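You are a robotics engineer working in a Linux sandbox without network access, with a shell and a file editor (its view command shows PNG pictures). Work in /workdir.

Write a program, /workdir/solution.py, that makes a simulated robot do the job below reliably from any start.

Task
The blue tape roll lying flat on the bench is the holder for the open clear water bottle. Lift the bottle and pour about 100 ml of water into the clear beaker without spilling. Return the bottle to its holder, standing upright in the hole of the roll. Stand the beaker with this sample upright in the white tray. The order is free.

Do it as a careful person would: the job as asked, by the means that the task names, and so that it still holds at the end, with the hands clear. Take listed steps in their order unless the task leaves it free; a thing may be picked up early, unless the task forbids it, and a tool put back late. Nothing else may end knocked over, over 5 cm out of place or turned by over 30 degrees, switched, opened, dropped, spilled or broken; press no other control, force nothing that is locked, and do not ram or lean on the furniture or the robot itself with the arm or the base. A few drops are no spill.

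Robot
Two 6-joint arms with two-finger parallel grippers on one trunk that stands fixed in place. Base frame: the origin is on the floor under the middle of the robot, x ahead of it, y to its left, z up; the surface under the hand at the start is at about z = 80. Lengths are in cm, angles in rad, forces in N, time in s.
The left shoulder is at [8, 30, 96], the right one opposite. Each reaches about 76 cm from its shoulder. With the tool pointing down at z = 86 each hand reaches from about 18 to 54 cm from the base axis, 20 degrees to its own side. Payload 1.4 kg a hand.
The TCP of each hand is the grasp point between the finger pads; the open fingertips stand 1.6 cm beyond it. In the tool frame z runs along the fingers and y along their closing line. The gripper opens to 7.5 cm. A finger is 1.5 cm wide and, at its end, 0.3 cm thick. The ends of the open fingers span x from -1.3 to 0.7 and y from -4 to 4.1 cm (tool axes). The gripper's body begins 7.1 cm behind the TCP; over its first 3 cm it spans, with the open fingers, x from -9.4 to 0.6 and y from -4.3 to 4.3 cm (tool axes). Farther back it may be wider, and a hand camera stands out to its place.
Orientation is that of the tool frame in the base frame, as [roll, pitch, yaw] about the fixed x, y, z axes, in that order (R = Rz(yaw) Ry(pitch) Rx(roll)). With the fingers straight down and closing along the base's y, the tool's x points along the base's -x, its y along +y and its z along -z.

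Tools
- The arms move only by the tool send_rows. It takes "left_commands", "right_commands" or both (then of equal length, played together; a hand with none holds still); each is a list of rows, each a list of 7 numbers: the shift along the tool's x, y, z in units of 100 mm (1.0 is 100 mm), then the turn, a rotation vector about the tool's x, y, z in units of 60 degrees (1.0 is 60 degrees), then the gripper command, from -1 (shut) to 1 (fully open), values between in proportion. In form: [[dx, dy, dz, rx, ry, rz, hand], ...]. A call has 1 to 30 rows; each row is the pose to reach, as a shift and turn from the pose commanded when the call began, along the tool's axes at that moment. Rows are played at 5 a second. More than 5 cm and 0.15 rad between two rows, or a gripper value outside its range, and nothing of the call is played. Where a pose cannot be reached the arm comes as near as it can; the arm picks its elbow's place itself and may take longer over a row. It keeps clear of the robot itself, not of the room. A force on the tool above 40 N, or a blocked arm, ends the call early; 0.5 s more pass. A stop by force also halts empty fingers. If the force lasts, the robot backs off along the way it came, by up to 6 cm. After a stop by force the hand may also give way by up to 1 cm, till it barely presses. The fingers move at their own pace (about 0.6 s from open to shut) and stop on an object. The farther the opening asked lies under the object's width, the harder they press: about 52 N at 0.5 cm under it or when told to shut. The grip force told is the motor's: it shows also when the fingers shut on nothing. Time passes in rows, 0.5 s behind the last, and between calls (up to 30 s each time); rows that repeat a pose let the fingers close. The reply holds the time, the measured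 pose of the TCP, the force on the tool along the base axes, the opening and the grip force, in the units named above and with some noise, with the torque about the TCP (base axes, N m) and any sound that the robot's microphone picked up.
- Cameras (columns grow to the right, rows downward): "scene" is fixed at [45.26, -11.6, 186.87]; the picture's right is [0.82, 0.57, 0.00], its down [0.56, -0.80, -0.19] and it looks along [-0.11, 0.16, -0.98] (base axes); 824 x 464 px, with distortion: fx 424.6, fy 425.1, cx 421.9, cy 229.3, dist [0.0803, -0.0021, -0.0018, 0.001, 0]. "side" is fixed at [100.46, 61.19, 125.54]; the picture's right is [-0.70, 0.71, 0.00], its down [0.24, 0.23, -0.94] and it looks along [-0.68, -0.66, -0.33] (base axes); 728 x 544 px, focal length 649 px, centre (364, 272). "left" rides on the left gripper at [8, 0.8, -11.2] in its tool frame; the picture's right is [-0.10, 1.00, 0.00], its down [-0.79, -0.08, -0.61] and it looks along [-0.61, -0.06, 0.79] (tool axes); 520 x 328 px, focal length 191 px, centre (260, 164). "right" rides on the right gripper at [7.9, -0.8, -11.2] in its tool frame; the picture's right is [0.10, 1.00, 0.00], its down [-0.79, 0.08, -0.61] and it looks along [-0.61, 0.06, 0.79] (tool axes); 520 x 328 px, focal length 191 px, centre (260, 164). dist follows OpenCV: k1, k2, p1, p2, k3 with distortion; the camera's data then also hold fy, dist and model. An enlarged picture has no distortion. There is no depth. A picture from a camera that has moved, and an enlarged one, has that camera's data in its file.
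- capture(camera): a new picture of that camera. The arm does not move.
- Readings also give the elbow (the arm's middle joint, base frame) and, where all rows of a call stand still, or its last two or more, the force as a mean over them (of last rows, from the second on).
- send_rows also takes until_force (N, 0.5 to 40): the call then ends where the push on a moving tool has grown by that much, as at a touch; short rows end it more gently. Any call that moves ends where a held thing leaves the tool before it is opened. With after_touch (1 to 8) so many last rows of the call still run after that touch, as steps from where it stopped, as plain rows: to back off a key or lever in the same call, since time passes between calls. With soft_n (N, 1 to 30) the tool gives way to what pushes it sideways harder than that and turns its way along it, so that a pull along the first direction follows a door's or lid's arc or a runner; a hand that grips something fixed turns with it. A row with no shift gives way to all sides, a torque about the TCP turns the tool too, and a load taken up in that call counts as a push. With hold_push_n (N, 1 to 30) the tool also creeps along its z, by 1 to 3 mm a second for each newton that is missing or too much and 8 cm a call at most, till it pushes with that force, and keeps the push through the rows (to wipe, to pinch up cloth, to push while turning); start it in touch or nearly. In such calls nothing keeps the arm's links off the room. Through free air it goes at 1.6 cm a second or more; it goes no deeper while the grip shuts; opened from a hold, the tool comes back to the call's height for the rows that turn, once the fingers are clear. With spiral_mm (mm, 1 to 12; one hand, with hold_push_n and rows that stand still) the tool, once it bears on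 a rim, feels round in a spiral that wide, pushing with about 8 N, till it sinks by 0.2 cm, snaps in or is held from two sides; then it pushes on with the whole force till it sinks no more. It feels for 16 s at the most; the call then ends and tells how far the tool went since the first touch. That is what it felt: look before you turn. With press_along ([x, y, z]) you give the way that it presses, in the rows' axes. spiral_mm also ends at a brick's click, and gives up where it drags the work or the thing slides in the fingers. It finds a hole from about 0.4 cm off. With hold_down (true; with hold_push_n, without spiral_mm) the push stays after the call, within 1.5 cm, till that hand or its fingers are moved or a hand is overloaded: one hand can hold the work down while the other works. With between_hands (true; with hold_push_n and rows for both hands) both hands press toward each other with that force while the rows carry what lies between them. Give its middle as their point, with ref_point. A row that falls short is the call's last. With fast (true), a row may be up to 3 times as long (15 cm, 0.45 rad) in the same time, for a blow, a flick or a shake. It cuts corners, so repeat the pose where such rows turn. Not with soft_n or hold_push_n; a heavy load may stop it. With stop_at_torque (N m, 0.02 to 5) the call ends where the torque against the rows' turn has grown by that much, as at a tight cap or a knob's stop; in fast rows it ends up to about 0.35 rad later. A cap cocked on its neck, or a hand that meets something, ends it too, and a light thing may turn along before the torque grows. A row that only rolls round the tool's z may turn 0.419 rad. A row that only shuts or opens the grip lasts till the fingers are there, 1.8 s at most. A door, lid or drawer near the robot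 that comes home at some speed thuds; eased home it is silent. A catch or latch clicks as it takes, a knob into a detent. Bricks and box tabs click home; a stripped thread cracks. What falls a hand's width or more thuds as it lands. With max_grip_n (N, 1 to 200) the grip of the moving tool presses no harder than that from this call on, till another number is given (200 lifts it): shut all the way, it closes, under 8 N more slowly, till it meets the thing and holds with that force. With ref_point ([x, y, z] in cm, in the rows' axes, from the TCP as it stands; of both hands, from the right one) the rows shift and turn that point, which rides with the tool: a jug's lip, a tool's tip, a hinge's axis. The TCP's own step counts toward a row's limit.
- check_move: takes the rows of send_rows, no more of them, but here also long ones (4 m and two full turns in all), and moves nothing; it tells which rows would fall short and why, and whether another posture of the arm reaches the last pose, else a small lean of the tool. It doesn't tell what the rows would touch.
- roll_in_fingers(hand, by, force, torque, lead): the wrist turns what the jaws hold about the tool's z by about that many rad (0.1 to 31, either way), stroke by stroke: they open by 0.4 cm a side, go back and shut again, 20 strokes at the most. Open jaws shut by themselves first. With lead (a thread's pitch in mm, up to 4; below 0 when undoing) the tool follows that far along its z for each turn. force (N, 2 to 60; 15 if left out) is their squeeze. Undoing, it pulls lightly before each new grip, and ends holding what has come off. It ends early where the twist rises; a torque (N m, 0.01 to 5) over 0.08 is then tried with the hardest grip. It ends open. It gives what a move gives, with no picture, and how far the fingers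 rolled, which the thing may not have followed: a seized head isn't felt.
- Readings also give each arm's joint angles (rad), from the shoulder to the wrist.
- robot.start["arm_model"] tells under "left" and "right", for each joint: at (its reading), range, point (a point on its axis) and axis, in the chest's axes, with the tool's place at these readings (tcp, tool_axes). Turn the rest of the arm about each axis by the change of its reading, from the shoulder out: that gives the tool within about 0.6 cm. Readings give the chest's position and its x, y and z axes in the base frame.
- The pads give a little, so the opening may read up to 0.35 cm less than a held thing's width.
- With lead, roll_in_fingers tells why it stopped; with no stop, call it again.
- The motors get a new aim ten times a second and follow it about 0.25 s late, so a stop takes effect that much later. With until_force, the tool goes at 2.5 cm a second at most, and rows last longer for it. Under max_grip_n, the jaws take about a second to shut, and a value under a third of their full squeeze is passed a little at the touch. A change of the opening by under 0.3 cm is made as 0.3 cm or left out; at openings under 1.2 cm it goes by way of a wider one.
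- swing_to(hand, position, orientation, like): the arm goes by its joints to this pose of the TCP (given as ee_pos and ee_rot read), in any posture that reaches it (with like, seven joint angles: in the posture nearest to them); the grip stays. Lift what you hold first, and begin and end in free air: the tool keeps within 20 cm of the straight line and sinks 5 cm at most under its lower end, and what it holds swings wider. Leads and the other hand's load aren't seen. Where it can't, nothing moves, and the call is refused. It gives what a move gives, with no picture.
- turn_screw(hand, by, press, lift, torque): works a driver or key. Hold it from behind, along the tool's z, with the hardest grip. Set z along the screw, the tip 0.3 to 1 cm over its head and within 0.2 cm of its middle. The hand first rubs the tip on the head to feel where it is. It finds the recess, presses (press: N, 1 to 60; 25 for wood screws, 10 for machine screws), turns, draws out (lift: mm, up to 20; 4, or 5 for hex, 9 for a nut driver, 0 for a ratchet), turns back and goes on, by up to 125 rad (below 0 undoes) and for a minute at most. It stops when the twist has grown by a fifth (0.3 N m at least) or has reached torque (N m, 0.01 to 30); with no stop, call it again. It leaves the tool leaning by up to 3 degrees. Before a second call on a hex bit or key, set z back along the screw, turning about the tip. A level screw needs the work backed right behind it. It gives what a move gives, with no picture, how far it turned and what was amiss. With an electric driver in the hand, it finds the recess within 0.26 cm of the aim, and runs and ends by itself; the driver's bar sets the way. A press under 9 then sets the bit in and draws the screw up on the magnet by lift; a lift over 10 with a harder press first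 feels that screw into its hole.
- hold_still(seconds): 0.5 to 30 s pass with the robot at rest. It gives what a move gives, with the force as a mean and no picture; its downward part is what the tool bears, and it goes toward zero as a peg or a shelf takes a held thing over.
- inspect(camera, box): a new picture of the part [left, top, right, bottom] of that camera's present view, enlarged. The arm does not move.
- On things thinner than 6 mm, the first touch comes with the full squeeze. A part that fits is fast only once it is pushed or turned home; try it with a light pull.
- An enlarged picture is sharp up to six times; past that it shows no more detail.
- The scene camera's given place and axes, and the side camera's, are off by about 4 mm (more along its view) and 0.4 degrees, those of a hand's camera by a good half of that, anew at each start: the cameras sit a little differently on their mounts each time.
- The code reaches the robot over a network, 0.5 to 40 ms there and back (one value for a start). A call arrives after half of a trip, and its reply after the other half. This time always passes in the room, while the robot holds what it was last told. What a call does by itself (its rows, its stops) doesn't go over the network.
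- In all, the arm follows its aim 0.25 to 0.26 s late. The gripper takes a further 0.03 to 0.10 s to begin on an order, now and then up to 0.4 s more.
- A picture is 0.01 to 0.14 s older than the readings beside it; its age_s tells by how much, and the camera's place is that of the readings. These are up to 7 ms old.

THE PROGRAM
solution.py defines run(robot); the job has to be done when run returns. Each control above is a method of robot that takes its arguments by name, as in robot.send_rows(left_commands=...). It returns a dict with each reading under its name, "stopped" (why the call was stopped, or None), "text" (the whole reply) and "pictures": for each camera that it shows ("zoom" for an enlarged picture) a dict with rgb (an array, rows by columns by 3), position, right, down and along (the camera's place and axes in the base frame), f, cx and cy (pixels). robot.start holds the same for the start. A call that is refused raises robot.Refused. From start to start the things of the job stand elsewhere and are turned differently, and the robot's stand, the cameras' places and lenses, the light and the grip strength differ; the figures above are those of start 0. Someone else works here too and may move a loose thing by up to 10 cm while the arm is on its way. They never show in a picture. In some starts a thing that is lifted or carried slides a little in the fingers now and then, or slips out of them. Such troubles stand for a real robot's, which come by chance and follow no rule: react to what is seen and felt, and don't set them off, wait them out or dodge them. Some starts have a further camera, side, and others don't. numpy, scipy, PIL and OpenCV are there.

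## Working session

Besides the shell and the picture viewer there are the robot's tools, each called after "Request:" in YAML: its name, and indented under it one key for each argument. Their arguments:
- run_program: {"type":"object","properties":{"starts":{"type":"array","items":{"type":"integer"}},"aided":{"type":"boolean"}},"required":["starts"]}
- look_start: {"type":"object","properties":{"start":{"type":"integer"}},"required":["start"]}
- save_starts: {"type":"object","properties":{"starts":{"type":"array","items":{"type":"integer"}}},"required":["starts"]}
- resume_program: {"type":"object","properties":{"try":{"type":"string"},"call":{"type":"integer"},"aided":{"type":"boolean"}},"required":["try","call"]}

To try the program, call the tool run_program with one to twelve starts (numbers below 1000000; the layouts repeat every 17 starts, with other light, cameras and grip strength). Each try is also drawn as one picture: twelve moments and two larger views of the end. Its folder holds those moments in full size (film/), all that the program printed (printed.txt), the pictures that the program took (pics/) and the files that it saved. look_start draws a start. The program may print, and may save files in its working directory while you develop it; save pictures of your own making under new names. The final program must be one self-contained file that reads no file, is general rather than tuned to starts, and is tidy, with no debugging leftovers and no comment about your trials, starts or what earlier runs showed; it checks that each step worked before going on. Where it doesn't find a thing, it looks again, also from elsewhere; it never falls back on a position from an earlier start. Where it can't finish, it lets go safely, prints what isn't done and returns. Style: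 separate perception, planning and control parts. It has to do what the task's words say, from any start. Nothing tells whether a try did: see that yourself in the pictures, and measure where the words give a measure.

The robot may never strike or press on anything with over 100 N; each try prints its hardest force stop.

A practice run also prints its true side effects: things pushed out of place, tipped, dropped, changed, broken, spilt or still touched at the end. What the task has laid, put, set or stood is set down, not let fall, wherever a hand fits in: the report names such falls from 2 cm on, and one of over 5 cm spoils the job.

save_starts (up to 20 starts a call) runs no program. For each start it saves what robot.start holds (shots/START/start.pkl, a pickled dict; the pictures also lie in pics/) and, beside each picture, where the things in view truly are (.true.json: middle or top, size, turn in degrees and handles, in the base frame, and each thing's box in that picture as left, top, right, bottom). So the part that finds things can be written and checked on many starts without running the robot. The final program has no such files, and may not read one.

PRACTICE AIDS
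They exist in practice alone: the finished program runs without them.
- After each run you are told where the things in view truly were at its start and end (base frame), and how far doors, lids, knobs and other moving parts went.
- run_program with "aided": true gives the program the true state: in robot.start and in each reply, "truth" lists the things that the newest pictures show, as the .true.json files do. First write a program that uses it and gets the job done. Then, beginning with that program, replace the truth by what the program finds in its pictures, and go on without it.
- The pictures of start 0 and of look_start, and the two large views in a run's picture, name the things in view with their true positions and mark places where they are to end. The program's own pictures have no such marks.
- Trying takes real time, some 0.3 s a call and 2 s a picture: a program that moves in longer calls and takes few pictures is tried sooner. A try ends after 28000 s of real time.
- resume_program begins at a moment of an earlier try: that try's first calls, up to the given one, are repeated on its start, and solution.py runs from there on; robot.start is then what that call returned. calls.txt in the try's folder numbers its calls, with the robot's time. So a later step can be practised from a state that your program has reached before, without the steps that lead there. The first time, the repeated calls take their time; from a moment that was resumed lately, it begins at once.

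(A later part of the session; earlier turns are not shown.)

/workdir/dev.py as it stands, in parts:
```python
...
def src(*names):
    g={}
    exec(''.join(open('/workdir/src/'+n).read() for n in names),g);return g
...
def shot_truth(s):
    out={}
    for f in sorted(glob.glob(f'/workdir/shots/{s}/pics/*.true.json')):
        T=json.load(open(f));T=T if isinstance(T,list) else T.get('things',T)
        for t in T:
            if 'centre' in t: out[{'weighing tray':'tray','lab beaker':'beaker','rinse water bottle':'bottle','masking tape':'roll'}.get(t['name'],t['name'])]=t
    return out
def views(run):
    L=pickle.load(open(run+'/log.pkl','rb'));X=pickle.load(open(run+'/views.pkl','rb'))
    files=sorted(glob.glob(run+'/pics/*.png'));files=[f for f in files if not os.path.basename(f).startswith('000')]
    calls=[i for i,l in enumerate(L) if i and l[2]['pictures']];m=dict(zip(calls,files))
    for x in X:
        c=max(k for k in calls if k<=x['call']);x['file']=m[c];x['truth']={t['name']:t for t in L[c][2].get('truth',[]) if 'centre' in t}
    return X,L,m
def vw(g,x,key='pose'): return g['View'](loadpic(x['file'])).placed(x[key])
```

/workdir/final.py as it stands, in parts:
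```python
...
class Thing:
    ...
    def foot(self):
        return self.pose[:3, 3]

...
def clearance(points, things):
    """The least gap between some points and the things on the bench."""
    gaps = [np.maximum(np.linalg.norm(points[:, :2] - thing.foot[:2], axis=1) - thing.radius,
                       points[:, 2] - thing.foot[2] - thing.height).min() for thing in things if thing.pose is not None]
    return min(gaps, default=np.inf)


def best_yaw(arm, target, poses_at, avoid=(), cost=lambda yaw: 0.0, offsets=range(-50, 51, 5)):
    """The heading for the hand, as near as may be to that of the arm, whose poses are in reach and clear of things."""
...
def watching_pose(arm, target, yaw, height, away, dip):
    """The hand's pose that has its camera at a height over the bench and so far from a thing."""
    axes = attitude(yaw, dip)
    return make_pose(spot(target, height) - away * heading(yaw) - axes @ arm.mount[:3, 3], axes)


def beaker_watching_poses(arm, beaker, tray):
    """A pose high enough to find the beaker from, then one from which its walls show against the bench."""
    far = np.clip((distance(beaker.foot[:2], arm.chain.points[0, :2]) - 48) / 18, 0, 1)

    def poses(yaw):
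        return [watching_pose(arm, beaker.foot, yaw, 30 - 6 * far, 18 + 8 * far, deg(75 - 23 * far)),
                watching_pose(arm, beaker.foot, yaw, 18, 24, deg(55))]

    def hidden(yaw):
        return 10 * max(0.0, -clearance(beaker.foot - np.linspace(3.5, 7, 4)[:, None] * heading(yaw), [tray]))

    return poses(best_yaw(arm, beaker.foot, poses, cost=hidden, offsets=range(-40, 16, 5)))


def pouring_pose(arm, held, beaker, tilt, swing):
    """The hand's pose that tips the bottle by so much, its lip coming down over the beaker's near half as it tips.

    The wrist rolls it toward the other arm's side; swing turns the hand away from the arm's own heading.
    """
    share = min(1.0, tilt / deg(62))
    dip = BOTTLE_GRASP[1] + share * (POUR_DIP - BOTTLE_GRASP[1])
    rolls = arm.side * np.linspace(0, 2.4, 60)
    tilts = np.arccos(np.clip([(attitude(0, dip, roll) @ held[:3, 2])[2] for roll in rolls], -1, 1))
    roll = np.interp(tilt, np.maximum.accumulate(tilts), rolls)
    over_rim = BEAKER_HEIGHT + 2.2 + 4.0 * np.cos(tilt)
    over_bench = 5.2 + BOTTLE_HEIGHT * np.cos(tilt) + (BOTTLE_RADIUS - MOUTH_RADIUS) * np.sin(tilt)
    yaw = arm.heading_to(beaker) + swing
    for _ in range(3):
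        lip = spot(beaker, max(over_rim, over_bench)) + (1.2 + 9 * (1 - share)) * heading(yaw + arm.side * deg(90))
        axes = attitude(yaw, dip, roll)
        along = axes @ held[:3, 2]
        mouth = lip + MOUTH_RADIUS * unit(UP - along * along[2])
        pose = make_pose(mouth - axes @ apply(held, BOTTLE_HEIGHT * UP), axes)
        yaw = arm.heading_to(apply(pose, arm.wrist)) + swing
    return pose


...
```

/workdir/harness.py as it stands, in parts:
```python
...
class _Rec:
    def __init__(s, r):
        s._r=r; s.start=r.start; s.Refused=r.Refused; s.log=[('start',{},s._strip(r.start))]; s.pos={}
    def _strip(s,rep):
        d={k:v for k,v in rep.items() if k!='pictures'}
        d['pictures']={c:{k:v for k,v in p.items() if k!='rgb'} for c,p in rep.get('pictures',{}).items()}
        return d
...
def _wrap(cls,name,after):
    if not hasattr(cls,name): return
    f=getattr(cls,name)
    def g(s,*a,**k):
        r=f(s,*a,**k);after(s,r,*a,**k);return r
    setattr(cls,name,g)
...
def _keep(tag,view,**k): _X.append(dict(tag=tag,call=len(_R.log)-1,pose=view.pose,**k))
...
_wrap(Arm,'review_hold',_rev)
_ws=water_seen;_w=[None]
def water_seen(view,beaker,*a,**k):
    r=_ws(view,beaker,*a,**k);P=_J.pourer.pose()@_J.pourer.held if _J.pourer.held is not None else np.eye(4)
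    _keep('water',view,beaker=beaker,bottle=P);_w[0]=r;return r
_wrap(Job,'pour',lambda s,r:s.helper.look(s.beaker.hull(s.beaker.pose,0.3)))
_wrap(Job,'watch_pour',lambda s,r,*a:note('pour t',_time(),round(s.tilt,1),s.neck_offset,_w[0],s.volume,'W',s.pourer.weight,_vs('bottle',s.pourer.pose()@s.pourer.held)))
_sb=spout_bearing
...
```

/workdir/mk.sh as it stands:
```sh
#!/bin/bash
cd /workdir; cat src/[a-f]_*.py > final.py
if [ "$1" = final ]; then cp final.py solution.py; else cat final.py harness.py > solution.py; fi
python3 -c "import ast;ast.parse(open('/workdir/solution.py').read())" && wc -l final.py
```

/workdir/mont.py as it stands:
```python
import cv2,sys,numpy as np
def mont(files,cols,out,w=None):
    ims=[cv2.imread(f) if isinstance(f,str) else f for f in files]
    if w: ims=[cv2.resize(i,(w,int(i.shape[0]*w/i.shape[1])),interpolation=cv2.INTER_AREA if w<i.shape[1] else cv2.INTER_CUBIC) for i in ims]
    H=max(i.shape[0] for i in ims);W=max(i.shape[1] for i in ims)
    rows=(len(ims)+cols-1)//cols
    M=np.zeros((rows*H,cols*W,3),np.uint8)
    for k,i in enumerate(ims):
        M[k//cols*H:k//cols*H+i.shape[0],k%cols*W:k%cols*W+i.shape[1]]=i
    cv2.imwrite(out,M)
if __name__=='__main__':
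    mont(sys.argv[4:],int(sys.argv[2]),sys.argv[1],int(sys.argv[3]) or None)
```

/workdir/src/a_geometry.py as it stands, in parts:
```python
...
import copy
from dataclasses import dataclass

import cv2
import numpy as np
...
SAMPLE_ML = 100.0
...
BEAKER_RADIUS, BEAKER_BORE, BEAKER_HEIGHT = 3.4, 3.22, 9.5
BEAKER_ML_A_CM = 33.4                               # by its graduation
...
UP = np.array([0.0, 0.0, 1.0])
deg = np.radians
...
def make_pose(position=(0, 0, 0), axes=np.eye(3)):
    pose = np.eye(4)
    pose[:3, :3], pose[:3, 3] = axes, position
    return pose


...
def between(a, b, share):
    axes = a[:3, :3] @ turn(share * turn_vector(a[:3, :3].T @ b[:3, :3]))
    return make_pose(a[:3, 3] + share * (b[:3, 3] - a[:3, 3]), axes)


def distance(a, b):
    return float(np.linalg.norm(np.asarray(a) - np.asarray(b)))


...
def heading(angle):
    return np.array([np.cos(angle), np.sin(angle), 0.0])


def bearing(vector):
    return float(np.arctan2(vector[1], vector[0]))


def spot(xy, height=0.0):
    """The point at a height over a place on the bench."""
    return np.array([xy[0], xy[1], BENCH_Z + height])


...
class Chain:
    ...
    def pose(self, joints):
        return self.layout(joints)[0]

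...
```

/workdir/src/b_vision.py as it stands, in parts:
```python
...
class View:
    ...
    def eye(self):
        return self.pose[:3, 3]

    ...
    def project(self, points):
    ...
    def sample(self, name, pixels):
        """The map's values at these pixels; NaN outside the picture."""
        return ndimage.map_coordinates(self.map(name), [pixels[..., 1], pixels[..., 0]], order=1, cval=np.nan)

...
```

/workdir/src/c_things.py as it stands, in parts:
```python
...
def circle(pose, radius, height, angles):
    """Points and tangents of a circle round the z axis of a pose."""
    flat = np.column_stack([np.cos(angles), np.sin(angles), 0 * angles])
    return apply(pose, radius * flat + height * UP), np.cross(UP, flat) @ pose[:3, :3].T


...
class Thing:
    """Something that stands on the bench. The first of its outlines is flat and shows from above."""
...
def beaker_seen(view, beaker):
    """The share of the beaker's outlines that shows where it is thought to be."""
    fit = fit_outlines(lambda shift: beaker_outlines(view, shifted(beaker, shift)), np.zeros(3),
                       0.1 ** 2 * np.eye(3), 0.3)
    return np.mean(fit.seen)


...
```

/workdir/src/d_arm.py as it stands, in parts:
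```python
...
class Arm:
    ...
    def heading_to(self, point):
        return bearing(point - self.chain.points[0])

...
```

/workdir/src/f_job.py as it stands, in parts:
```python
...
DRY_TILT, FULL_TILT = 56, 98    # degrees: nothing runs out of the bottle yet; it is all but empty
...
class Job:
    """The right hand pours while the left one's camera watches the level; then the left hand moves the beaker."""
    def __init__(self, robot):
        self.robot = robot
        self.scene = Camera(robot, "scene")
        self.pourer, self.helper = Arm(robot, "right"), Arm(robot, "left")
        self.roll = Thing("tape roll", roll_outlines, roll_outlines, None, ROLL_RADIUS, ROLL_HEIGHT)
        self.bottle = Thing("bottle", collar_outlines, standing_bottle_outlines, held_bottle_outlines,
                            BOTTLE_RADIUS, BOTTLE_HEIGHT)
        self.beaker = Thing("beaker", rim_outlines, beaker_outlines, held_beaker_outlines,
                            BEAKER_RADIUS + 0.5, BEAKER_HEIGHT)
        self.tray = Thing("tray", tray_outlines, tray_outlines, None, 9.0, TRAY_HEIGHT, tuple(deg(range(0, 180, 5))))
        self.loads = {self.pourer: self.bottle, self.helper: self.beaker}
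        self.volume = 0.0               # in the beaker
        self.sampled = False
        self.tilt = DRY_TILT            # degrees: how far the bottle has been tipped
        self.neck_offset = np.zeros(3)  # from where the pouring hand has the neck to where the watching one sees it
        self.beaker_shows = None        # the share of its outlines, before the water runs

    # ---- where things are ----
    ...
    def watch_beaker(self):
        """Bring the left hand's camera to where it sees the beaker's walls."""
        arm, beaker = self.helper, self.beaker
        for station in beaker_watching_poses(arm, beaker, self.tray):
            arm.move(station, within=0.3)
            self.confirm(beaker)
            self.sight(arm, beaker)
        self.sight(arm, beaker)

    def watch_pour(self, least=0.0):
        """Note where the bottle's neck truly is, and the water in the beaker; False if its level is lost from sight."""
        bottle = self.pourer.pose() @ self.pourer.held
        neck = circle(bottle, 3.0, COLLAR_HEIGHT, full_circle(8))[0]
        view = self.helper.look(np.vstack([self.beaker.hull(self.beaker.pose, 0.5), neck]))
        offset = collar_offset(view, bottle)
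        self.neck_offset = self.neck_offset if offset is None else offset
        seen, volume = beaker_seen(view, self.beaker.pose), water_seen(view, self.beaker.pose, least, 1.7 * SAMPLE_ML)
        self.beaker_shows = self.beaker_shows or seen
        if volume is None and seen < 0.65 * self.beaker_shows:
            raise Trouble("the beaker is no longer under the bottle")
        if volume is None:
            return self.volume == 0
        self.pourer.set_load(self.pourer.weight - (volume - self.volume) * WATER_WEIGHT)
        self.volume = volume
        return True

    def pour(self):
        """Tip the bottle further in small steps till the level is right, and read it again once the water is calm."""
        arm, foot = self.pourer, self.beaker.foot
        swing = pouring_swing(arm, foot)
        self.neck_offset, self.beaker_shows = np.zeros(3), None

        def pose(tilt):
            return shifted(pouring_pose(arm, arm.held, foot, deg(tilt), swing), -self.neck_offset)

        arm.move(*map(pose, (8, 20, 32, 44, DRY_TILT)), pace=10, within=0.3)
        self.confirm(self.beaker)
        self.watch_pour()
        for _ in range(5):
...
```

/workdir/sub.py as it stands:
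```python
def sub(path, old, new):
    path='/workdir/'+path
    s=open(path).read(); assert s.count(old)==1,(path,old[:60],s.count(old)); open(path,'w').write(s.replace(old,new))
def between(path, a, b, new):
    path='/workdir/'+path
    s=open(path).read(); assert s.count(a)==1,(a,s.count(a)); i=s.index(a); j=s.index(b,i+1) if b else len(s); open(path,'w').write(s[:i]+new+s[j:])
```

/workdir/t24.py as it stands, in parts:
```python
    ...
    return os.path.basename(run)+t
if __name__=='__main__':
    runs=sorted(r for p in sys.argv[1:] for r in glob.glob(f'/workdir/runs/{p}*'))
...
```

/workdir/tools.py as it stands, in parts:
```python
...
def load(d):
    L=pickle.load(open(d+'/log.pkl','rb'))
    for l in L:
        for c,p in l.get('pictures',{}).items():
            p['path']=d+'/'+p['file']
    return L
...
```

```bash
cd /workdir && cp -r src src_019 && python3 - <<'EOF'
from sub import *
between('src/c_things.py','def water_seen(',None,'''class Gauge:
    """Reads the water in the beaker from the pictures of a camera that stands still.

    The water's surface is darker and less red than what lies round it. Its edge is sought on the near and the far
    wall at once, and may slosh up on the one as it goes down on the other.
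    """

    VOLUMES = np.arange(-15, 200, 0.8)

    def __init__(self, view, beaker, least, most):
        """The edges in a first picture that lie outside the bounds of the water belong to what is behind the glass."""
        self.beaker = beaker
        self.clearness = beaker_seen(view, beaker)
        self.background = np.maximum(self.edges(view), 0) * ((self.VOLUMES < least) | (self.VOLUMES > most))[:, None]

    def edges(self, view):
        """How much it looks like the water's edge: for each wall, map, volume and place along the wall."""
        walls = []
        for wall, way in ((0.0, -1), (np.pi, 1)):
            angles = bearing(view.eye - self.beaker[:3, 3]) + wall + np.linspace(-1.15, 1.15, 60)
            floor = circle(self.beaker, BEAKER_BORE, 0, angles)[0]
            pixels = view.project(floor + self.VOLUMES[:, None, None] / BEAKER_ML_A_CM * UP)
            walls.append([2.5 * way * blur / contrast
                          * ndimage.gaussian_filter(view.sample(name, pixels), (blur, 0.7), order=(1, 0))
                          for name, blur, contrast in (("light", 4, 0.08), ("red", 6, 0.04))])
        return np.nan_to_num(walls)

    def read(self, view, least):
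        """The volume, if a level shows that is no less than the given one, else None."""
        near, far = np.clip(self.edges(view) - self.background, -0.3, 1).mean((1, 3))
        sloshed = [(np.roll(near, by), np.roll(far, -by), 1 - 0.0015 * by ** 2) for by in range(-10, 11)]
        score = np.max([(0.6 * near + 0.4 * np.minimum(far, near + 0.15)) * odds for near, far, odds in sloshed], 0)
        score[(self.VOLUMES < max(least, 9)) | (self.VOLUMES > 1.7 * SAMPLE_ML)] = 0
        return self.VOLUMES[np.argmax(score)] if score.max() > 0.27 else None

    def beaker_gone(self, view):
        return beaker_seen(view, self.beaker) < 0.65 * self.clearness
''')
sub('src/f_job.py',"""        self.beaker_shows = None        # the share of its outlines, before the water runs
""","""        self.gauge = None
""")
sub('src/f_job.py',"""        seen, volume = beaker_seen(view, self.beaker.pose), water_seen(view, self.beaker.pose, least, 1.7 * SAMPLE_ML)
        self.beaker_shows = self.beaker_shows or seen
        if volume is None and seen < 0.65 * self.beaker_shows:
""","""        if self.gauge is None:
            bounds = (self.volume - 15, self.volume + 60) if self.tilt > DRY_TILT else (0, 0)
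            self.gauge = Gauge(view, self.beaker.pose, *bounds)
        volume = self.gauge.read(view, least)
        if volume is None and self.gauge.beaker_gone(view):
""")
sub('src/f_job.py',"self.neck_offset, self.beaker_shows = np.zeros(3), None","self.neck_offset, self.gauge = np.zeros(3), None")
between('harness.py','_ws=water_seen',"_wrap(Job,'pour'",'''_w=[None]
def _rd(s,r,view,*a):
    P=_J.pourer.pose()@_J.pourer.held if _J.pourer.held is not None else np.eye(4)
    _keep('water',view,beaker=s.beaker,bottle=P);_w[0]=r
_wrap(Gauge,'read',_rd)
''')
EOF
./mk.sh; cat > t25.py <<'EOF'
from dev import *
import sys
g=src('a_geometry.py','b_vision.py','c_things.py');globals().update(g)
for run in sorted(r for p in sys.argv[1:] for r in glob.glob(f'/workdir/runs/{p}*')):
    try: X,L,m=views(run)
    except Exception as e: continue
    last=None;t=''
    for x in [x for x in X if x['tag']=='water']:
        v=vw(g,x)
        if last is None or np.linalg.norm(x['beaker']-last['beaker'])>1e-6: G=Gauge(v,x['beaker'],0,0);t+=' |'
        last=x;r=G.read(v,0);t+='.' if r is None else f' {r:.0f}'
    print(os.path.basename(run),t)
EOF
python3 t25.py 018 019
```

```text
1315 final.py
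018_start23  |........... 42.. 91 91 91 91 91 91 93 99 101
018_start24  |........... 36 65 87 95. 103
018_start25  |........... 62 79. 94
018_start26  |......... 43 73 91 102 104
018_start27  |.......... 40 67 91 97 97
018_start28  |......... 34 62 87 98 100
018_start29  |.......... 40 69 88 99 100
018_start30  |............ 49 75 89 99 99
018_start31  |........... 42 72 91 102 101
018_start32  |........... 39 71 91 100 103
018_start33  |........... 45 71 92 93
018_start35  |........... 32 61 84 98 100
019_start0  |......... 35 65 89 104 103
019_start15  |.
019_start21  |........... 44 74 95 102 99
019_start29  |........... 32 59 85 99 99
019_start33  |........... 40 69 88 94
019_start4  |.......... 42 75 91 99 99
```

Request:
resume_program:
  try: "019_start15"
  call: 17
  aided: true

```text
start 15: the program crashed; ended at 26 s after 0 calls; force stops 0; side effects: none; picture: runs/020_start15/film.png
truly, at the start (base frame, cm): rinse water bottle middle [58.0, -19.0, 88.4], turned 90.0 degrees; lab beaker middle [45.6, -1.7, 84.7], turned 138.0 degrees; masking tape middle [58.5, -19.0, 81.2], turned 90.0 degrees; weighing tray top [57.1, 15.5, 80.4], turned 72.0 degrees; lid middle [55.0, -32.0, 80.8], turned 90.0 degrees; weighing tray middle [57.1, 15.5, 81.7], turned 72.0 degrees; reset button middle [70.5, 20.5, 86.0], slid to -0.0 (shut 0.0, open 0.4); rework tray middle [72.0, -30.0, 81.1], turned 90.0 degrees; empty-socket board middle [72.0, -24.0, 81.0], turned 90.0 degrees; empty-socket board middle [72.0, -36.0, 81.0], turned 88.0 degrees; mode dial middle [73.0, 28.0, 86.4], turned to 0.0 degrees (shut 0.0, open 120.0); tester power switch middle [73.0, 34.8, 86.4], turned to 60.0 degrees (shut 0.0, open 60.0); start button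 middle [70.5, 14.7, 86.0], slid to -0.0 (shut 0.0, open 0.4); print button middle [75.8, 45.7, 89.0], slid to -0.0 (shut 0.0, open 0.4); plug-in relay middle [73.5, -9.5, 81.0], turned 90.0 degrees; emergency stop button middle [77.0, 15.5, 87.8], slid to 0.0 (shut 0.0, open 0.8)
truly, at the end (base frame, cm): rinse water bottle middle [58.0, -19.0, 88.4], turned 90.0 degrees; lab beaker middle [48.7, -10.7, 84.7], turned 135.0 degrees; masking tape middle [58.5, -19.0, 81.2], turned 90.0 degrees; weighing tray top [57.1, 15.5, 80.4], turned 72.0 degrees; lid middle [55.0, -32.0, 80.8], turned 90.0 degrees; weighing tray middle [57.1, 15.5, 81.7], turned 72.0 degrees
truly, parts that move: reset button slides from 0 (shut) to 4 (open) mm: -0 at the start, -0 to -0 on the way, -0 at the end; mode dial turns from 0 (shut) to 120 (open) degrees: 0 at the start, 0 to 0 on the way, 0 at the end; tester power switch turns from 0 (shut) to 60 (open) degrees: 60 at the start, 60 to 60 on the way, 60 at the end; start button slides from 0 (shut) to 4 (open) mm: -0 at the start, -0 to -0 on the way, -0 at the end; print button slides from 0 (shut) to 4 (open) mm: -0 at the start, -0 to -0 on the way, -0 at the end; emergency stop button slides from 0 (shut) to 8 (open) mm: 0 at the start, 0 to 0 on the way, 0 at the end; printer switch turns from 0 (shut) to 60 (open) degrees: 60 at the start, 60 to 60 on the way, 60 at the end
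Traceback (most recent call last):
  File "solution.py", line 1411, in run
    try: _run(_R)
         ~~~~^^^^
  File "solution.py", line 1313, in run
    job = Job(robot)
  File "solution.py", line 1364, in g
    r=f(s,*a,**k);after(s,r,*a,**k);return r
  File "solution.py", line 1004, in __init__
    self.scene = Camera(robot, "scene")
                 ~~~~~~^^^^^^^^^^^^^^^^
  File "solution.py", line 226, in __init__
    self.lens = View(robot.start["pictures"][name])
                     ~~~~~~~~~~~~~~~~~~~~~~~^^^^^^
KeyError: 'scene'
```

```bash
cd /workdir && python3 - <<'EOF'
from sub import *
sub('harness.py',"""        s._r=r; s.start=r.start; s.Refused=r.Refused; s.log=[('start',{},s._strip(r.start))]; s.pos={}
""","""        s._r=r; s.start=dict(r.start); s.Refused=r.Refused; s.log=[('start',{},s._strip(r.start))]; s.pos={}
        if 'scene' not in s.start.get('pictures',{}):
            print('resumed',list(s.start)); _R0=s; globals()['_R']=s
            s.start['pictures']={c:s.capture(camera=c)['pictures'][c] for c in ('scene','left','right')}
""")
EOF
./mk.sh
```

```text
1315 final.py
```

Request:
resume_program:
  try: "019_start15"
  call: 17
  aided: true

```text
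start 15: the program ran to its end; ended at 218 s after 156 calls; force stops 0; side effects: none; picture: runs/021_start15/film.png
truly, at the start (base frame, cm): rinse water bottle middle [58.0, -19.0, 88.4], turned 90.0 degrees; lab beaker middle [45.6, -1.7, 84.7], turned 138.0 degrees; masking tape middle [58.5, -19.0, 81.2], turned 90.0 degrees; weighing tray top [57.1, 15.5, 80.4], turned 72.0 degrees; lid middle [55.0, -32.0, 80.8], turned 90.0 degrees; weighing tray middle [57.1, 15.5, 81.7], turned 72.0 degrees; reset button middle [70.5, 20.5, 86.0], slid to -0.0 (shut 0.0, open 0.4); rework tray middle [72.0, -30.0, 81.1], turned 90.0 degrees; empty-socket board middle [72.0, -24.0, 81.0], turned 90.0 degrees; empty-socket board middle [72.0, -36.0, 81.0], turned 88.0 degrees; mode dial middle [73.0, 28.0, 86.4], turned to 0.0 degrees (shut 0.0, open 120.0); tester power switch middle [73.0, 34.8, 86.4], turned to 60.0 degrees (shut 0.0, open 60.0); start button middle [70.5, 14.7, 86.0], slid to -0.0 (shut 0.0, open 0.4); print button middle [75.8, 45.7, 89.0], slid to -0.0 (shut 0.0, open 0.4); plug-in relay middle [73.5, -9.5, 81.0], turned 90.0 degrees; emergency stop button middle [77.0, 15.5, 87.8], slid to 0.0 (shut 0.0, open 0.8)
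truly, at the end (base frame, cm): rinse water bottle middle [58.5, -18.9, 88.4], turned 106.0 degrees; lab beaker middle [56.9, 15.5, 85.1], turned 158.0 degrees; masking tape middle [58.5, -19.0, 81.2], turned 90.0 degrees; weighing tray top [57.1, 15.5, 80.4], turned 72.0 degrees; lid middle [55.0, -32.0, 80.8], turned 90.0 degrees; weighing tray middle [57.1, 15.5, 81.7], turned 72.0 degrees
truly, parts that move: reset button slides from 0 (shut) to 4 (open) mm: -0 at the start, -0 to -0 on the way, -0 at the end; mode dial turns from 0 (shut) to 120 (open) degrees: 0 at the start, 0 to 0 on the way, 0 at the end; tester power switch turns from 0 (shut) to 60 (open) degrees: 60 at the start, 60 to 60 on the way, 60 at the end; start button slides from 0 (shut) to 4 (open) mm: -0 at the start, -0 to -0 on the way, -0 at the end; print button slides from 0 (shut) to 4 (open) mm: -0 at the start, -0 to -0 on the way, -0 at the end; emergency stop button slides from 0 (shut) to 8 (open) mm: 0 at the start, 0 to 0 on the way, 0 at the end; outer clamp bar turns from 0 (shut) to 88 (open) degrees: 0 at the start, 0 to 0 on the way, 0 at the end; printer switch turns from 0 (shut) to 60 (open) degrees: 60 at the start, 60 to 60 on the way, 60 at the end
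resumed ['stopped', 'text', 'time', 'left_ee_pos', 'left_ee_rot', 'left_contact_force', 'left_ft_torque', 'left_opening', 'left_finger_force', 'left_joint angles', 'left_elbow', 'right_ee_pos', 'right_ee_rot', 'right_contact_force', 'right_ft_torque', 'right_opening', 'right_finger_force', 'right_joint angles', 'right_elbow', "left joints allow a turn about the tool's z of", 'chest position', 'chest axes', 'truth', 'pictures', 'arm_model']
Done, with 98 ml in the beaker.
```

```bash
cd /workdir && grep -E "pour|TROUBLE|MOVED|touch" runs/021_start15/trace.txt | cut -c1-140; python3 - <<'EOF'
from dev import *
from mont import mont
X,L,m=views('runs/021_start15')
W=[x for x in X if x['tag']=='water']
ims=[cv2.imread(x['file'])[::-1,::-1].copy() for x in (W[0],W[-5],W[-3],W[-1])]
print([i.shape for i in ims])
mont(ims,2,'v/a.png',600)
EOF
```

```text
[10] WORK ['the sample is not poured', 'the beaker is not in the tray'] t 28.1
[45] pour t 69.8 56 [ 0.19  0.12 -0.95] None 0.0 W 2.25 vs[-0.62 -0.67 +0.71] tilt 56.1/56
[47] pour t 71.7 62 [ 0.17  0.05 -1.03] None 0.0 W 2.24 vs[-0.56 -0.52 +0.77] tilt 62.1/63
[49] pour t 73.5 68 [ 0.19  0.11 -1.1 ] None 0.0 W 2.25 vs[-0.48 -0.70 +0.88] tilt 67.7/68
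[51] pour t 76.7 70.2 [ 0.19  0.07 -1.09] None 0.0 W 2.24 vs[-0.49 -0.71 +0.82] tilt 70.2/70
[53] pour t 79.8 72.4 [ 0.14  0.09 -1.13] None 0.0 W 2.25 vs[-0.54 -0.74 +0.87] tilt 72.2/73
[55] pour t 83.0 74.6 [ 0.14  0.06 -1.18] None 0.0 W 2.25 vs[-0.46 -0.72 +0.86] tilt 74.5/75
[57] pour t 86.2 76.8 [ 0.12  0.02 -1.18] None 0.0 W 2.25 vs[-0.46 -0.63 +0.94] tilt 76.9/77
[59] pour t 89.4 79.0 [ 0.09  0.03 -1.18] None 0.0 W 2.25 vs[-0.50 -0.62 +0.86] tilt 79.1/79
[61] pour t 92.5 81.2 [ 0.09 -0.01 -1.2 ] None 0.0 W 2.25 vs[-0.47 -0.62 +0.87] tilt 81.3/82
[63] pour t 95.7 83.4 [ 0.05 -0.12 -1.23] None 0.0 W 2.25 vs[-0.54 -0.43 +0.97] tilt 83.5/84
[65] pour t 98.8 85.6 [-0.   -0.07 -1.22] None 0.0 W 2.25 vs[-0.46 -0.39 +0.95] tilt 85.5/86
[67] pour t 102.0 87.8 [-0.05 -0.06 -1.23] 31.4 31.4 W 1.94 vs[-0.50 -0.46 +0.92] tilt 87.9/88
[69] pour t 105.2 90.0 [-0.09 -0.11 -1.25] None 31.4 W 1.94 vs[-0.48 -0.37 +0.92] tilt 90.0/90
[71] pour t 110.8 90.0 [ 0.27  0.2  -1.05] 58.6 58.6 W 1.68 vs[-0.56 -0.86 +0.77] tilt 56.5/57
[73] pour t 115.3 90.0 [-0.04 -0.08 -1.08] 60.2 60.2 W 1.66 vs[-0.33 -0.59 +0.83] tilt 79.7/80
[76] pour t 120.2 89.1 [-0.23 -0.2  -1.04] 61.0 61.0 W 1.65 vs[-0.40 -0.22 +0.85] tilt 89.3/89
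[78] pour t 123.3 91.2 [-0.27 -0.14 -1.07] 74.6 74.6 W 1.52 vs[-0.38 -0.32 +0.85] tilt 91.6/91
[80] pour t 126.4 92.3 [-0.3  -0.04 -1.09] 88.2 88.2 W 1.39 vs[-0.40 -0.38 +0.86] tilt 92.1/92
[82] pour t 129.4 92.7 [-0.28 -0.05 -1.08] 97.8 97.8 W 1.29 vs[-0.36 -0.47 +0.89] tilt 92.6/92
[84] pour t 135.1 92.7 [ 0.1   0.06 -0.95] None 97.8 W 1.29 vs[-0.45 -0.78 +0.74] tilt 56.3/56
[100] touch right -0.2 vs[-0.59 -0.51 -0.21] tilt 0.3/0
[147] touch left 0.19 vs[-0.04 -0.58 -0.06] tilt 1.0/4
[(328, 520, 3), (328, 520, 3), (328, 520, 3), (328, 520, 3)]
```

View /workdir/v/a.png

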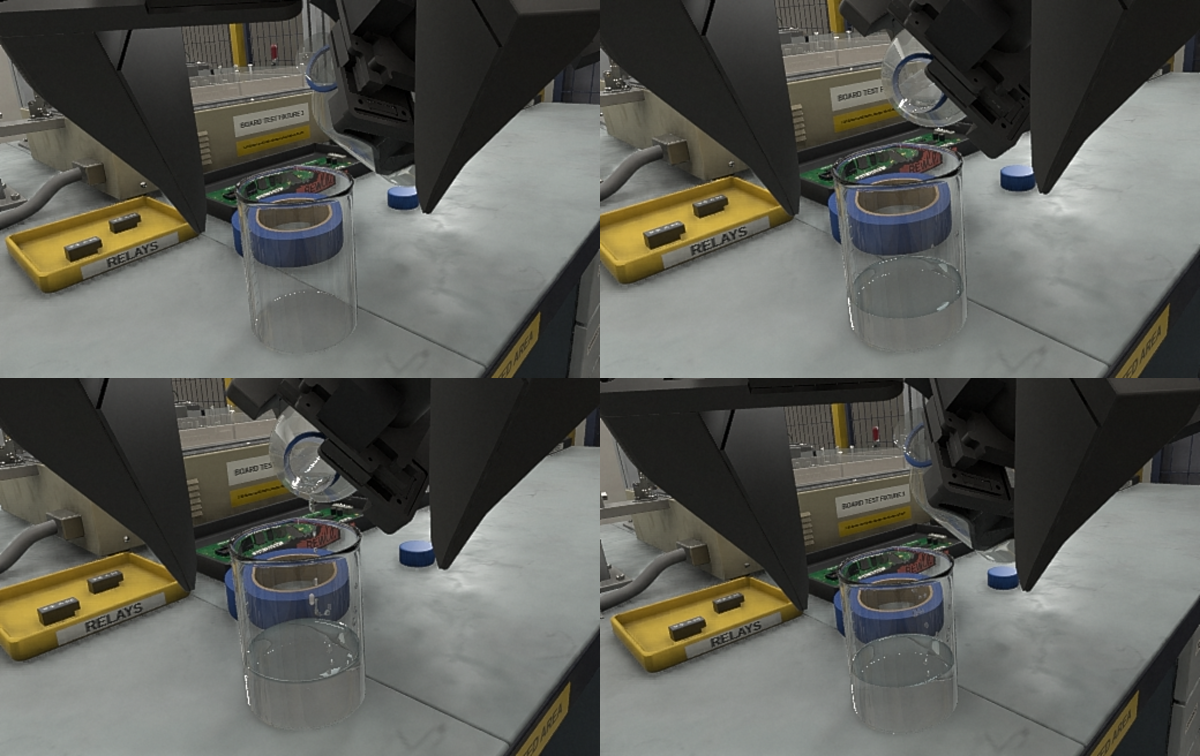

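```bash
cd /workdir && python3 t24.py 021; python3 - <<'EOF'
from t24 import *
X,L,m=views('runs/021_start15')
W=[x for x in X if x['tag']=='water']
bg=np.maximum(edges(vw(g,W[0]),W[0]['beaker']),0)
ims=[]
for x in (W[0],W[-8],W[-5],W[-2],W[-1]):
    v=vw(g,x);e=edges(v,x['beaker'])
    print(x['call'],score(e),score(e-bg),x['pose'][:3,3],v.focal)
    im=np.hstack([np.clip(e[w,k]*100+80,0,255) for w in (0,1) for k in (0,1)]).astype(np.uint8)[::-1]
    ims.append(np.pad(cv2.resize(im,None,fx=1,fy=2),((0,0),(0,10))))
cv2.imwrite('v/a.png',np.hstack(ims))
EOF
```

```text
021_start15
  |........... 31:0.55 58:0.24 58:0.50 60:0.52 61:0.50 74:0.35 88:0.31 98:0.29 93:0.26
45 (np.float64(169.50500000000014), np.float32(0.4002894), np.float64(154.47500000000014), np.float32(0.21480365)) (np.float64(-16.7), np.float32(0.0), np.float64(-16.7), np.float32(0.0)) [31.03  5.92 97.98] [374.6 374.6]
69 (np.float64(165.33000000000015), np.float32(0.35589558), np.float64(56.780000000000065), np.float32(0.29216182)) (np.float64(57.61500000000006), np.float32(0.24268666), np.float64(29.225000000000044), np.float32(0.061046153)) [31.    5.93 98.04] [411.6 411.6]
76 (np.float64(60.95500000000006), np.float32(0.5253006), np.float64(169.50500000000014), np.float32(0.34144953)) (np.float64(60.95500000000006), np.float32(0.495213), np.float64(45.925000000000054), np.float32(0.11390316)) [31.    5.93 98.06] [414.3 414.3]
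82 (np.float64(96.8600000000001), np.float32(0.33580086), np.float64(167.83500000000015), np.float32(0.20308991)) (np.float64(97.69500000000009), np.float32(0.28815985), np.float64(82.66500000000009), np.float32(0.14748485)) [31.    5.96 98.06] [422.7 422.7]
84 (np.float64(104.3750000000001), np.float32(0.31464207), np.float64(89.3450000000001), np.float32(0.21730243)) (np.float64(92.6850000000001), np.float32(0.26336297), np.float64(107.7150000000001), np.float32(0.2456976)) [31.    5.96 98.07] [370.2 370.2]
```

View /workdir/v/a.png

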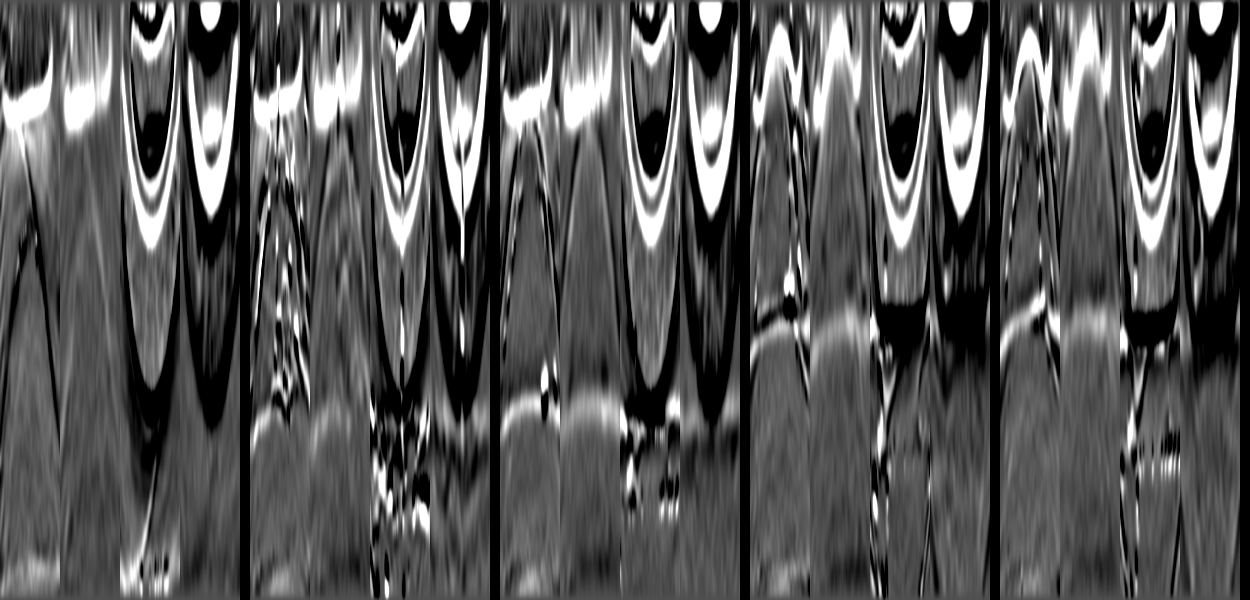

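```bash
cd /workdir && cat > t26.py <<'EOF'
from t24 import *
import itertools
A=np.linspace(-1.15,1.15,60);A=np.r_[A,A+np.pi]
def score2(e,pen=0.0008):
    e=np.clip(e,-0.3,1).mean(1);e=np.hstack(list(e));n=len(e);best=np.zeros(n)
    for a,b in itertools.product(range(-12,13,2),repeat=2):
        t=np.take_along_axis(e,(np.arange(n)[:,None]+np.rint(a*np.cos(A)+b*np.sin(A)).astype(int))%n,0)
        near,far=t[:,:60].mean(1),t[:,60:].mean(1)
        best=np.maximum(best,(0.6*near+0.4*np.clip(far,0,np.maximum(near,0)+0.15))*(1-pen*(1.5*a*a+b*b)))
    s=best;s[(V<9)|(V>170)]=0
    i=np.argmax(s);o=s.copy();o[abs(V-V[i])<20]=0
    return V[i],s[i],V[np.argmax(o)],o.max()
def one(run):
    try: X,L,m=views(run)
    except Exception as e: return run+' none'
    W=[x for x in X if x['tag']=='water'];bg=None;last=None;t='';u=''
    for x in W:
        e=edges(vw(g,x),x['beaker'])
        if last is None or np.linalg.norm(x['beaker']-last['beaker'])>1e-6: bg=np.maximum(e,0)
        last=x
        a=score(e-bg);b=score2(e-bg)
        t+=f' {a[0]:.0f}>{b[0]:.0f}:{a[1]*100:.0f}>{b[1]*100:.0f}/{b[3]*100:.0f}' if b[1]>0.06 else ''
    return os.path.basename(run).replace('start','')+t
if __name__=='__main__':
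    runs=sorted(r for p in sys.argv[1:] for r in glob.glob(f'/workdir/runs/{p}*'))
    with Pool(2) as p:
        for t in p.imap(one,runs): print(t)
EOF
time python3 t26.py 015 016 017 018 019 021 | cut -c1-200
```

```text
015_0 16>16:13>13/9 38>37:52>52/13 65>66:56>64/11 94>92:34>44/11 111>112:38>52/11 112>113:74>76/11
015_10 25>23:20>22/7 45>46:58>58/14 73>73:56>56/10 97>96:49>49/10 113>111:34>38/12 111>111:66>67/8
015_11 21>13:15>17/10 39>40:50>50/11 68>71:47>52/15 92>92:47>50/9 104>109:30>34/14 106>105:57>58/10
015_13 53>42:11>12/11 34>34:48>44/12 60>60:52>49/18 83>83:38>40/17 101>101:43>39/21 101>101:64>63/10
015_14 55>53:8>9/8 39>38:62>63/9 69>69:43>42/8 90>91:32>35/8 112>111:36>34/10 112>112:57>58/5
015_15 27>35:15>16/6 38>37:54>59/12 70>70:63>63/12 94>96:29>30/13 103>102:59>58/15 105>105:76>76/6
015_16 94>28:7>8/8 45>42:48>50/12 72>69:27>29/17 95>93:30>31/10 108>106:34>38/12 108>107:68>69/9
015_4 23>23:16>17/9 42>41:42>52/15 70>68:40>47/11 90>96:30>37/14 106>106:37>40/9 107>107:48>51/7
015_5
015_6 20>18:6>9/6 40>41:53>64/11 78>70:32>47/16 92>94:51>63/12 100>103:38>39/12 104>104:63>71/11
015_7 23>21:17>20/9 53>54:57>63/12 79>79:55>60/7 103>101:49>50/12 104>103:72>73/6
015_9 28>28:11>12/8 42>43:60>61/15 67>68:46>47/13 108>104:17>23/18 95>95:62>62/6
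016_0 35>35:22>25/10 60>60:65>63/11 79>81:49>50/9 93>93:46>55/15 100>101:45>48/9 103>104:77>75/8
016_1 27>27:26>29/8 39>42:46>64/11 67>68:63>68/11 91>92:58>63/10 104>103:56>56/13 104>103:76>79/9
016_15 28>28:33>36/13 59>59:43>45/10 78>73:32>31/17 85>85:54>55/9 99>96:37>43/15 99>98:65>71/10
016_17 27>24:8>14/4 41>41:64>65/11 64>63:60>64/9 89>90:45>48/12 102>101:49>50/9 102>102:70>71/8
016_2 25>23:11>15/8 43>43:54>54/8 72>71:47>50/14 94>93:57>58/18 100>101:56>59/10 104>103:70>74/6
016_4 24>21:10>19/6 47>45:47>53/10 75>74:56>58/11 92>92:59>57/10 104>104:48>47/10 105>105:64>64/6
016_5 21>20:11>15/9 33>31:44>42/13 63>63:39>40/10 85>86:45>44/9 107>106:44>44/10 99>99:62>62/5
016_7 28>29:21>22/11 50>52:34>44/8 78>76:43>43/14 94>95:35>37/12 111>106:22>31/14 105>104:70>71/5
017_20 30>38:12>13/10 47>42:28>37/16 74>74:41>42/10 103>99:22>29/13 94>94:52>52/5
017_21 22>22:21>23/10 31>32:39>44/17 70>70:33>38/11 84>82:36>36/11 95>94:26>29/13 95>95:54>55/6
017_22 30>30:19>19/8 53>53:62>62/8 78>78:50>50/9 95>89:40>39/14 94>94:69>71/9
018_23 27>43:8>9/7 42>43:50>54/10 68>68:28>27/8 81>88:23>28/11 90>90:63>63/5 91>91:61>63/7 91>91:62>62/6 91>91:62>63/6 91>91:62>62/6 91>91:62>63/5 93>94:54>53/8 99>99:53>54/8 101>99:57>59/6
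018_24 41>40:17>19/8 36>36:30>31/13 65>64:51>51/15 88>85:44>51/14 94>94:41>42/11 101>101:21>28/12 104>103:60>62/8
018_25 28>30:21>24/8 62>62:49>50/6 78>78:42>43/5 94>93:22>23/6 94>94:56>57/5
018_26 32>27:13>16/10 43>42:58>61/10 73>74:32>37/13 90>90:51>51/6 102>102:42>44/7 104>104:52>53/7
018_27 23>12:7>12/11 40>40:66>65/13 66>67:35>37/24 91>92:43>45/12 97>96:46>48/9 97>96:66>69/6
018_28 43>45:9>10/10 33>32:50>52/14 61>60:36>37/13 87>89:44>45/12 98>99:46>53/10 99>100:53>54/9
018_29 18>16:14>22/9 40>38:45>49/16 68>68:61>61/9 89>93:35>40/11 99>99:51>50/11 101>100:64>65/5
018_30 24>24:16>18/7 49>49:54>53/12 75>74:64>65/9 89>89:57>57/14 99>98:39>39/18 99>99:65>64/9
018_31 27>32:10>12/9 42>40:57>58/7 72>71:55>56/7 91>90:48>48/11 102>101:48>51/11 100>100:64>66/6
018_32 23>27:16>21/5 39>39:56>56/7 70>69:65>66/17 91>91:52>52/12 100>99:46>47/10 103>103:76>76/7
018_33 26>18:6>8/6 45>44:52>51/18 71>70:57>57/10 92>92:33>32/12 93>93:66>67/8
018_35 23>23:11>12/5 33>33:57>58/14 61>61:46>46/12 84>84:38>39/13 98>99:44>45/11 100>99:71>74/7
019_0 57>24:10>13/12 34>32:35>45/20 65>64:57>61/8 89>89:52>54/10 104>102:48>52/15 104>104:71>72/7
019_15
019_21 27>22:25>26/15 44>43:33>34/12 73>73:43>46/13 94>96:36>39/6 102>107:30>32/7 99>99:37>40/7
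019_29 17>9:20>24/15 32>38:40>39/17 59>59:54>55/16 85>89:38>47/10 99>99:41>43/9 99>100:60>60/9
019_33 64>65:15>17/7 40>42:47>52/9 69>69:53>53/8 89>87:33>34/17 94>92:60>63/10
019_4 17>25:14>16/7 42>41:44>48/12 74>74:45>54/8 91>92:45>46/17 99>99:46>49/8 99>99:64>65/6
021_15 31>31:55>54/9 58>58:24>26/8 58>58:50>54/12 60>59:52>54/14 61>59:50>51/9 74>68:35>38/18 88>81:31>36/16 98>92:29>42/12 93>96:26>35/10
real	0m27.801s
user	0m45.847s
sys	0m2.561s
```

```bash
cd /workdir && python3 - <<'EOF'
from sub import *
between('src/c_things.py','class Gauge:',None,'''class Gauge:
    """Reads the water in the beaker from the pictures of a camera that stands still.

    The water's surface is darker and less red than what lies round it. Its edge is sought on the near and the far
    wall at once, as a plane that may be tilted by sloshing.
    """

    VOLUMES = np.arange(-15, 200, 0.8)
    ANGLES = np.linspace(-1.15, 1.15, 60) + [[0], [np.pi]]     # along the two walls, from the way to the camera

    def __init__(self, view, beaker, least, most):
        """The edges in a first picture that lie outside the bounds of the water belong to what is behind the glass."""
        self.beaker = beaker
        self.clearness = beaker_seen(view, beaker)
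        dry = (self.VOLUMES < least) | (self.VOLUMES > most)
        self.background = np.maximum(self.edges(view), 0) * dry[:, None, None]

    def edges(self, view):
        """How much it looks like the water's edge: for each map, volume, wall and place along the wall."""
        angles = bearing(view.eye - self.beaker[:3, 3]) + self.ANGLES
        floor = circle(self.beaker, BEAKER_BORE, 0, angles.ravel())[0].reshape(2, -1, 3)
        pixels = view.project(floor + self.VOLUMES[:, None, None, None] / BEAKER_ML_A_CM * UP)
        rises = [ndimage.gaussian_filter(view.sample(name, pixels), (blur, 0, 0.7), order=(1, 0, 0)) * blur / contrast
                 for name, blur, contrast in (("light", 4, 0.032), ("red", 6, 0.016))]
        return np.nan_to_num(rises) * [[-1], [1]]

    def read(self, view, least):
        """The volume, if a level shows that is no less than the given one, else None."""
        edges = np.clip(self.edges(view) - self.background, -0.3, 1).mean(0)
        rows, score = np.arange(len(edges))[:, None, None], np.zeros(len(edges))
        for ahead, across in product(range(-12, 13, 2), repeat=2):
            slosh = np.rint(ahead * np.cos(self.ANGLES) + across * np.sin(self.ANGLES)).astype(int)
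            near, far = np.take_along_axis(edges, (rows + slosh) % len(edges), 0).mean(2).T
            odds = 1 - 0.0012 * ahead ** 2 - 0.0008 * across ** 2
            score = np.maximum(score, odds * (0.6 * near + 0.4 * np.clip(far, 0, np.maximum(near, 0) + 0.15)))
        score[(self.VOLUMES < max(least, 9)) | (self.VOLUMES > 1.7 * SAMPLE_ML)] = 0
        return self.VOLUMES[np.argmax(score)] if score.max() > 0.25 else None

    def beaker_gone(self, view):
        return beaker_seen(view, self.beaker) < 0.65 * self.clearness
''')
sub('src/a_geometry.py',"from dataclasses import dataclass\n","from dataclasses import dataclass\nfrom itertools import product\n")
between('src/e_plan.py','def beaker_watching_poses','def pouring_pose','''def beaker_watching_poses(arm, beaker, tray, roll):
    """A pose high enough to find the beaker from, then one from which its walls show against the bench."""
    far = np.clip((distance(beaker.foot[:2], arm.chain.points[0, :2]) - 48) / 18, 0, 1)

    def poses(yaw):
        return [watching_pose(arm, beaker.foot, yaw, 30 - 6 * far, 18 + 8 * far, deg(75 - 23 * far)),
                watching_pose(arm, beaker.foot, yaw, 18, 24, deg(55))]

    def hidden(yaw):
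        before, behind = (beaker.foot + np.outer(ways, heading(yaw)) for ways in ([-7, -5.8, -4.7, -3.5], [4, 6, 8]))
        return 10 * max(0.0, -clearance(before, [tray])) + 10 * max(0.0, 2.5 - clearance(behind, [roll]))

    return poses(best_yaw(arm, beaker.foot, poses, cost=hidden, offsets=range(-40, 16, 5)))


''')
sub('src/f_job.py',"beaker_watching_poses(arm, beaker, self.tray)","beaker_watching_poses(arm, beaker, self.tray, self.roll)")
EOF
./mk.sh; python3 t25.py 018 019 021; awk 'length>120' final.py
```

```text
1320 final.py
018_start23  |........... 42 68 87 90 91 91 91 91 91 94 99 99
018_start24  |........... 36 64 85 95 101 103
018_start25  |........... 62 78. 94
018_start26  |......... 42 75 90 102 104
018_start27  |.......... 39 67 91 96 96
018_start28  |......... 32 60 88 99 100
018_start29  |.......... 39 69 92 99 100
018_start30  |............ 49 75 89 98 99
018_start31  |........... 40 71 91 101 101
018_start32  |........... 39 70 92 99 103
018_start33  |........... 44 70 92 93
018_start35  |........... 33 61 85 99 99
019_start0  |......... 32 64 88 103 103
019_start15  |.
019_start21  |.......... 22 43 72 95 106 99
019_start29  |........... 39 59 90 99 100
019_start33  |........... 42 69 87 92
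019_start4  |.......... 41 75 91 99 99
021_start15  |........... 31 57 59 59 59 67 81 92 96
```

```bash
cd /workdir && ls shots | tr '\n' ' '; cat > t27.py <<'EOF'
from dev import *
g=src('a_geometry.py','b_vision.py','c_things.py','d_arm.py','e_plan.py','f_job.py');globals().update(g)
class R: pass
for s in range(17):
    r=R();r.start=pickle.load(open(f'shots/{s}/start.pkl','rb'));J=Job(r);T=shot_truth(s)
    for t,n in ((J.roll,'roll'),(J.beaker,'beaker'),(J.tray,'tray')): t.pose=make_pose(spot(T[n]['centre']))
    out=[]
    far=Thing('x',0,0,0,5.6,2.5,pose=make_pose(spot((0,-90))))
    for roll in (far,J.roll):
        P=beaker_watching_poses(J.helper,J.beaker,J.tray,roll)
        out.append(round(np.degrees(bearing(P[1][:3,2])-J.helper.heading_to(J.beaker.foot))))
    print(s,J.beaker.foot[:2],J.roll.foot[:2],round(distance(J.beaker.foot,J.roll.foot),1),J.tray.foot[:2],out)
J.beaker.pose=make_pose(spot((48.1,-10.9)));J.roll.pose=make_pose(spot((57.9,-19.4)))
P=beaker_watching_poses(J.helper,J.beaker,J.tray,J.roll);print(np.degrees(bearing(P[1][:3,2])-J.helper.heading_to(J.beaker.foot)),P[1][:3,3])
EOF
python3 t27.py
```

```text
0 1 10 11 12 13 14 15 16 17 18 19 2 3 4 5 6 7 8 9 0 [44.6 -1.1] [ 58.5 -19. ] 22.7 [51.1 27.9] [0, 0]
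1 [44.9  0.1] [ 58.5 -19. ] 23.4 [52.4 28.9] [0, 0]
2 [43.6 -2.8] [ 48.5 -24. ] 21.8 [43.7 24.7] [0, 0]
3 [50.8 -6. ] [ 58.5 -19. ] 15.1 [52.6 25.1] [0, 0]
4 [43.1  2.8] [ 43.5 -19. ] 21.8 [42.1 23.1] [0, 0]
5 [52.2 -4.9] [ 58.5 -19. ] 15.4 [50.3 19.3] [0, 0]
6 [41.7  3. ] [ 48.5 -19. ] 23.0 [43.7 30.5] [0, 0]
7 [45.8  3.5] [ 58.5 -19. ] 25.8 [52.5 26.7] [0, 0]
8 [41.3  8. ] [ 43.5 -14. ] 22.1 [43.9 21.1] [0, 0]
9 [48.3  4.1] [ 48.5 -19. ] 23.1 [42.7 26.9] [0, 0]
10 [49.6  4.6] [ 58.5 -19. ] 25.2 [57. 20.] [0, 0]
11 [42.1 10.1] [ 53.5 -14. ] 26.7 [42.9 24.4] [0, 0]
12 [52.6  6.7] [ 48.5 -19. ] 26.0 [35.9 19.8] [0, 0]
13 [41.5 -8.2] [ 48.5 -24. ] 17.3 [39.  19.1] [0, 0]
14 [46.3  4.4] [ 48.5 -14. ] 18.5 [40.7 22.3] [0, 0]
15 [45.6 -1.7] [ 58.5 -19. ] 21.6 [57.1 15.5] [0, 0]
16 [42.5 -2.9] [ 48.5 -24. ] 21.9 [46.9 26.1] [0, 0]
-6.3611093629270335e-15 [39.63 -3.89 93.37]
```

```bash
cd /workdir && grep -n -i "max_grip\|squeeze\|GRASP =" src_016/*.py | cut -c1-170; for r in runs/018_start2[3-6] runs/019_start*; do echo $r $(grep "grip.* -1" $r/trace.txt | cut -d' ' -f3,5,6 | tr '\n' ';'); done
```

```text
src_016/d_arm.py:44:        self.squeeze = reply[name + "_finger_force"]
src_016/d_arm.py:182:        self.send([self.aim] * 7, max_grip_n=force)
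src_016/e_plan.py:7:BOTTLE_GRASP = (6.3, deg(27))       # height of the fingers on it, and their dip
src_016/e_plan.py:8:BEAKER_GRASP = (6.5, deg(36))
runs/018_start23 right 6.5 35.9;left 6.88 23.5;
runs/018_start24 right 6.54 35.3;left 6.98 23.8;
runs/018_start25 right 6.67 32.9;left 6.97 21.3;
runs/018_start26 right 6.5 34.9;left 6.86 23.3;
runs/019_start0 right 6.53 52.3;left 6.91 51.3;
runs/019_start15 right 6.7 44.9;left 6.94 44.3;
runs/019_start21 right 6.62 47.6;right 6.49 47.8;left 7.08 49.4;
runs/019_start29 right 6.52 46.6;left 6.75 45.6;left 6.92 45.9;left 6.92 47.1;left 6.88 45.1;
runs/019_start33 right 6.61 52.6;left 6.93 52.2;
runs/019_start4 right 6.5 48.4;right 6.65 46.7;left 7.0 47.8;
```

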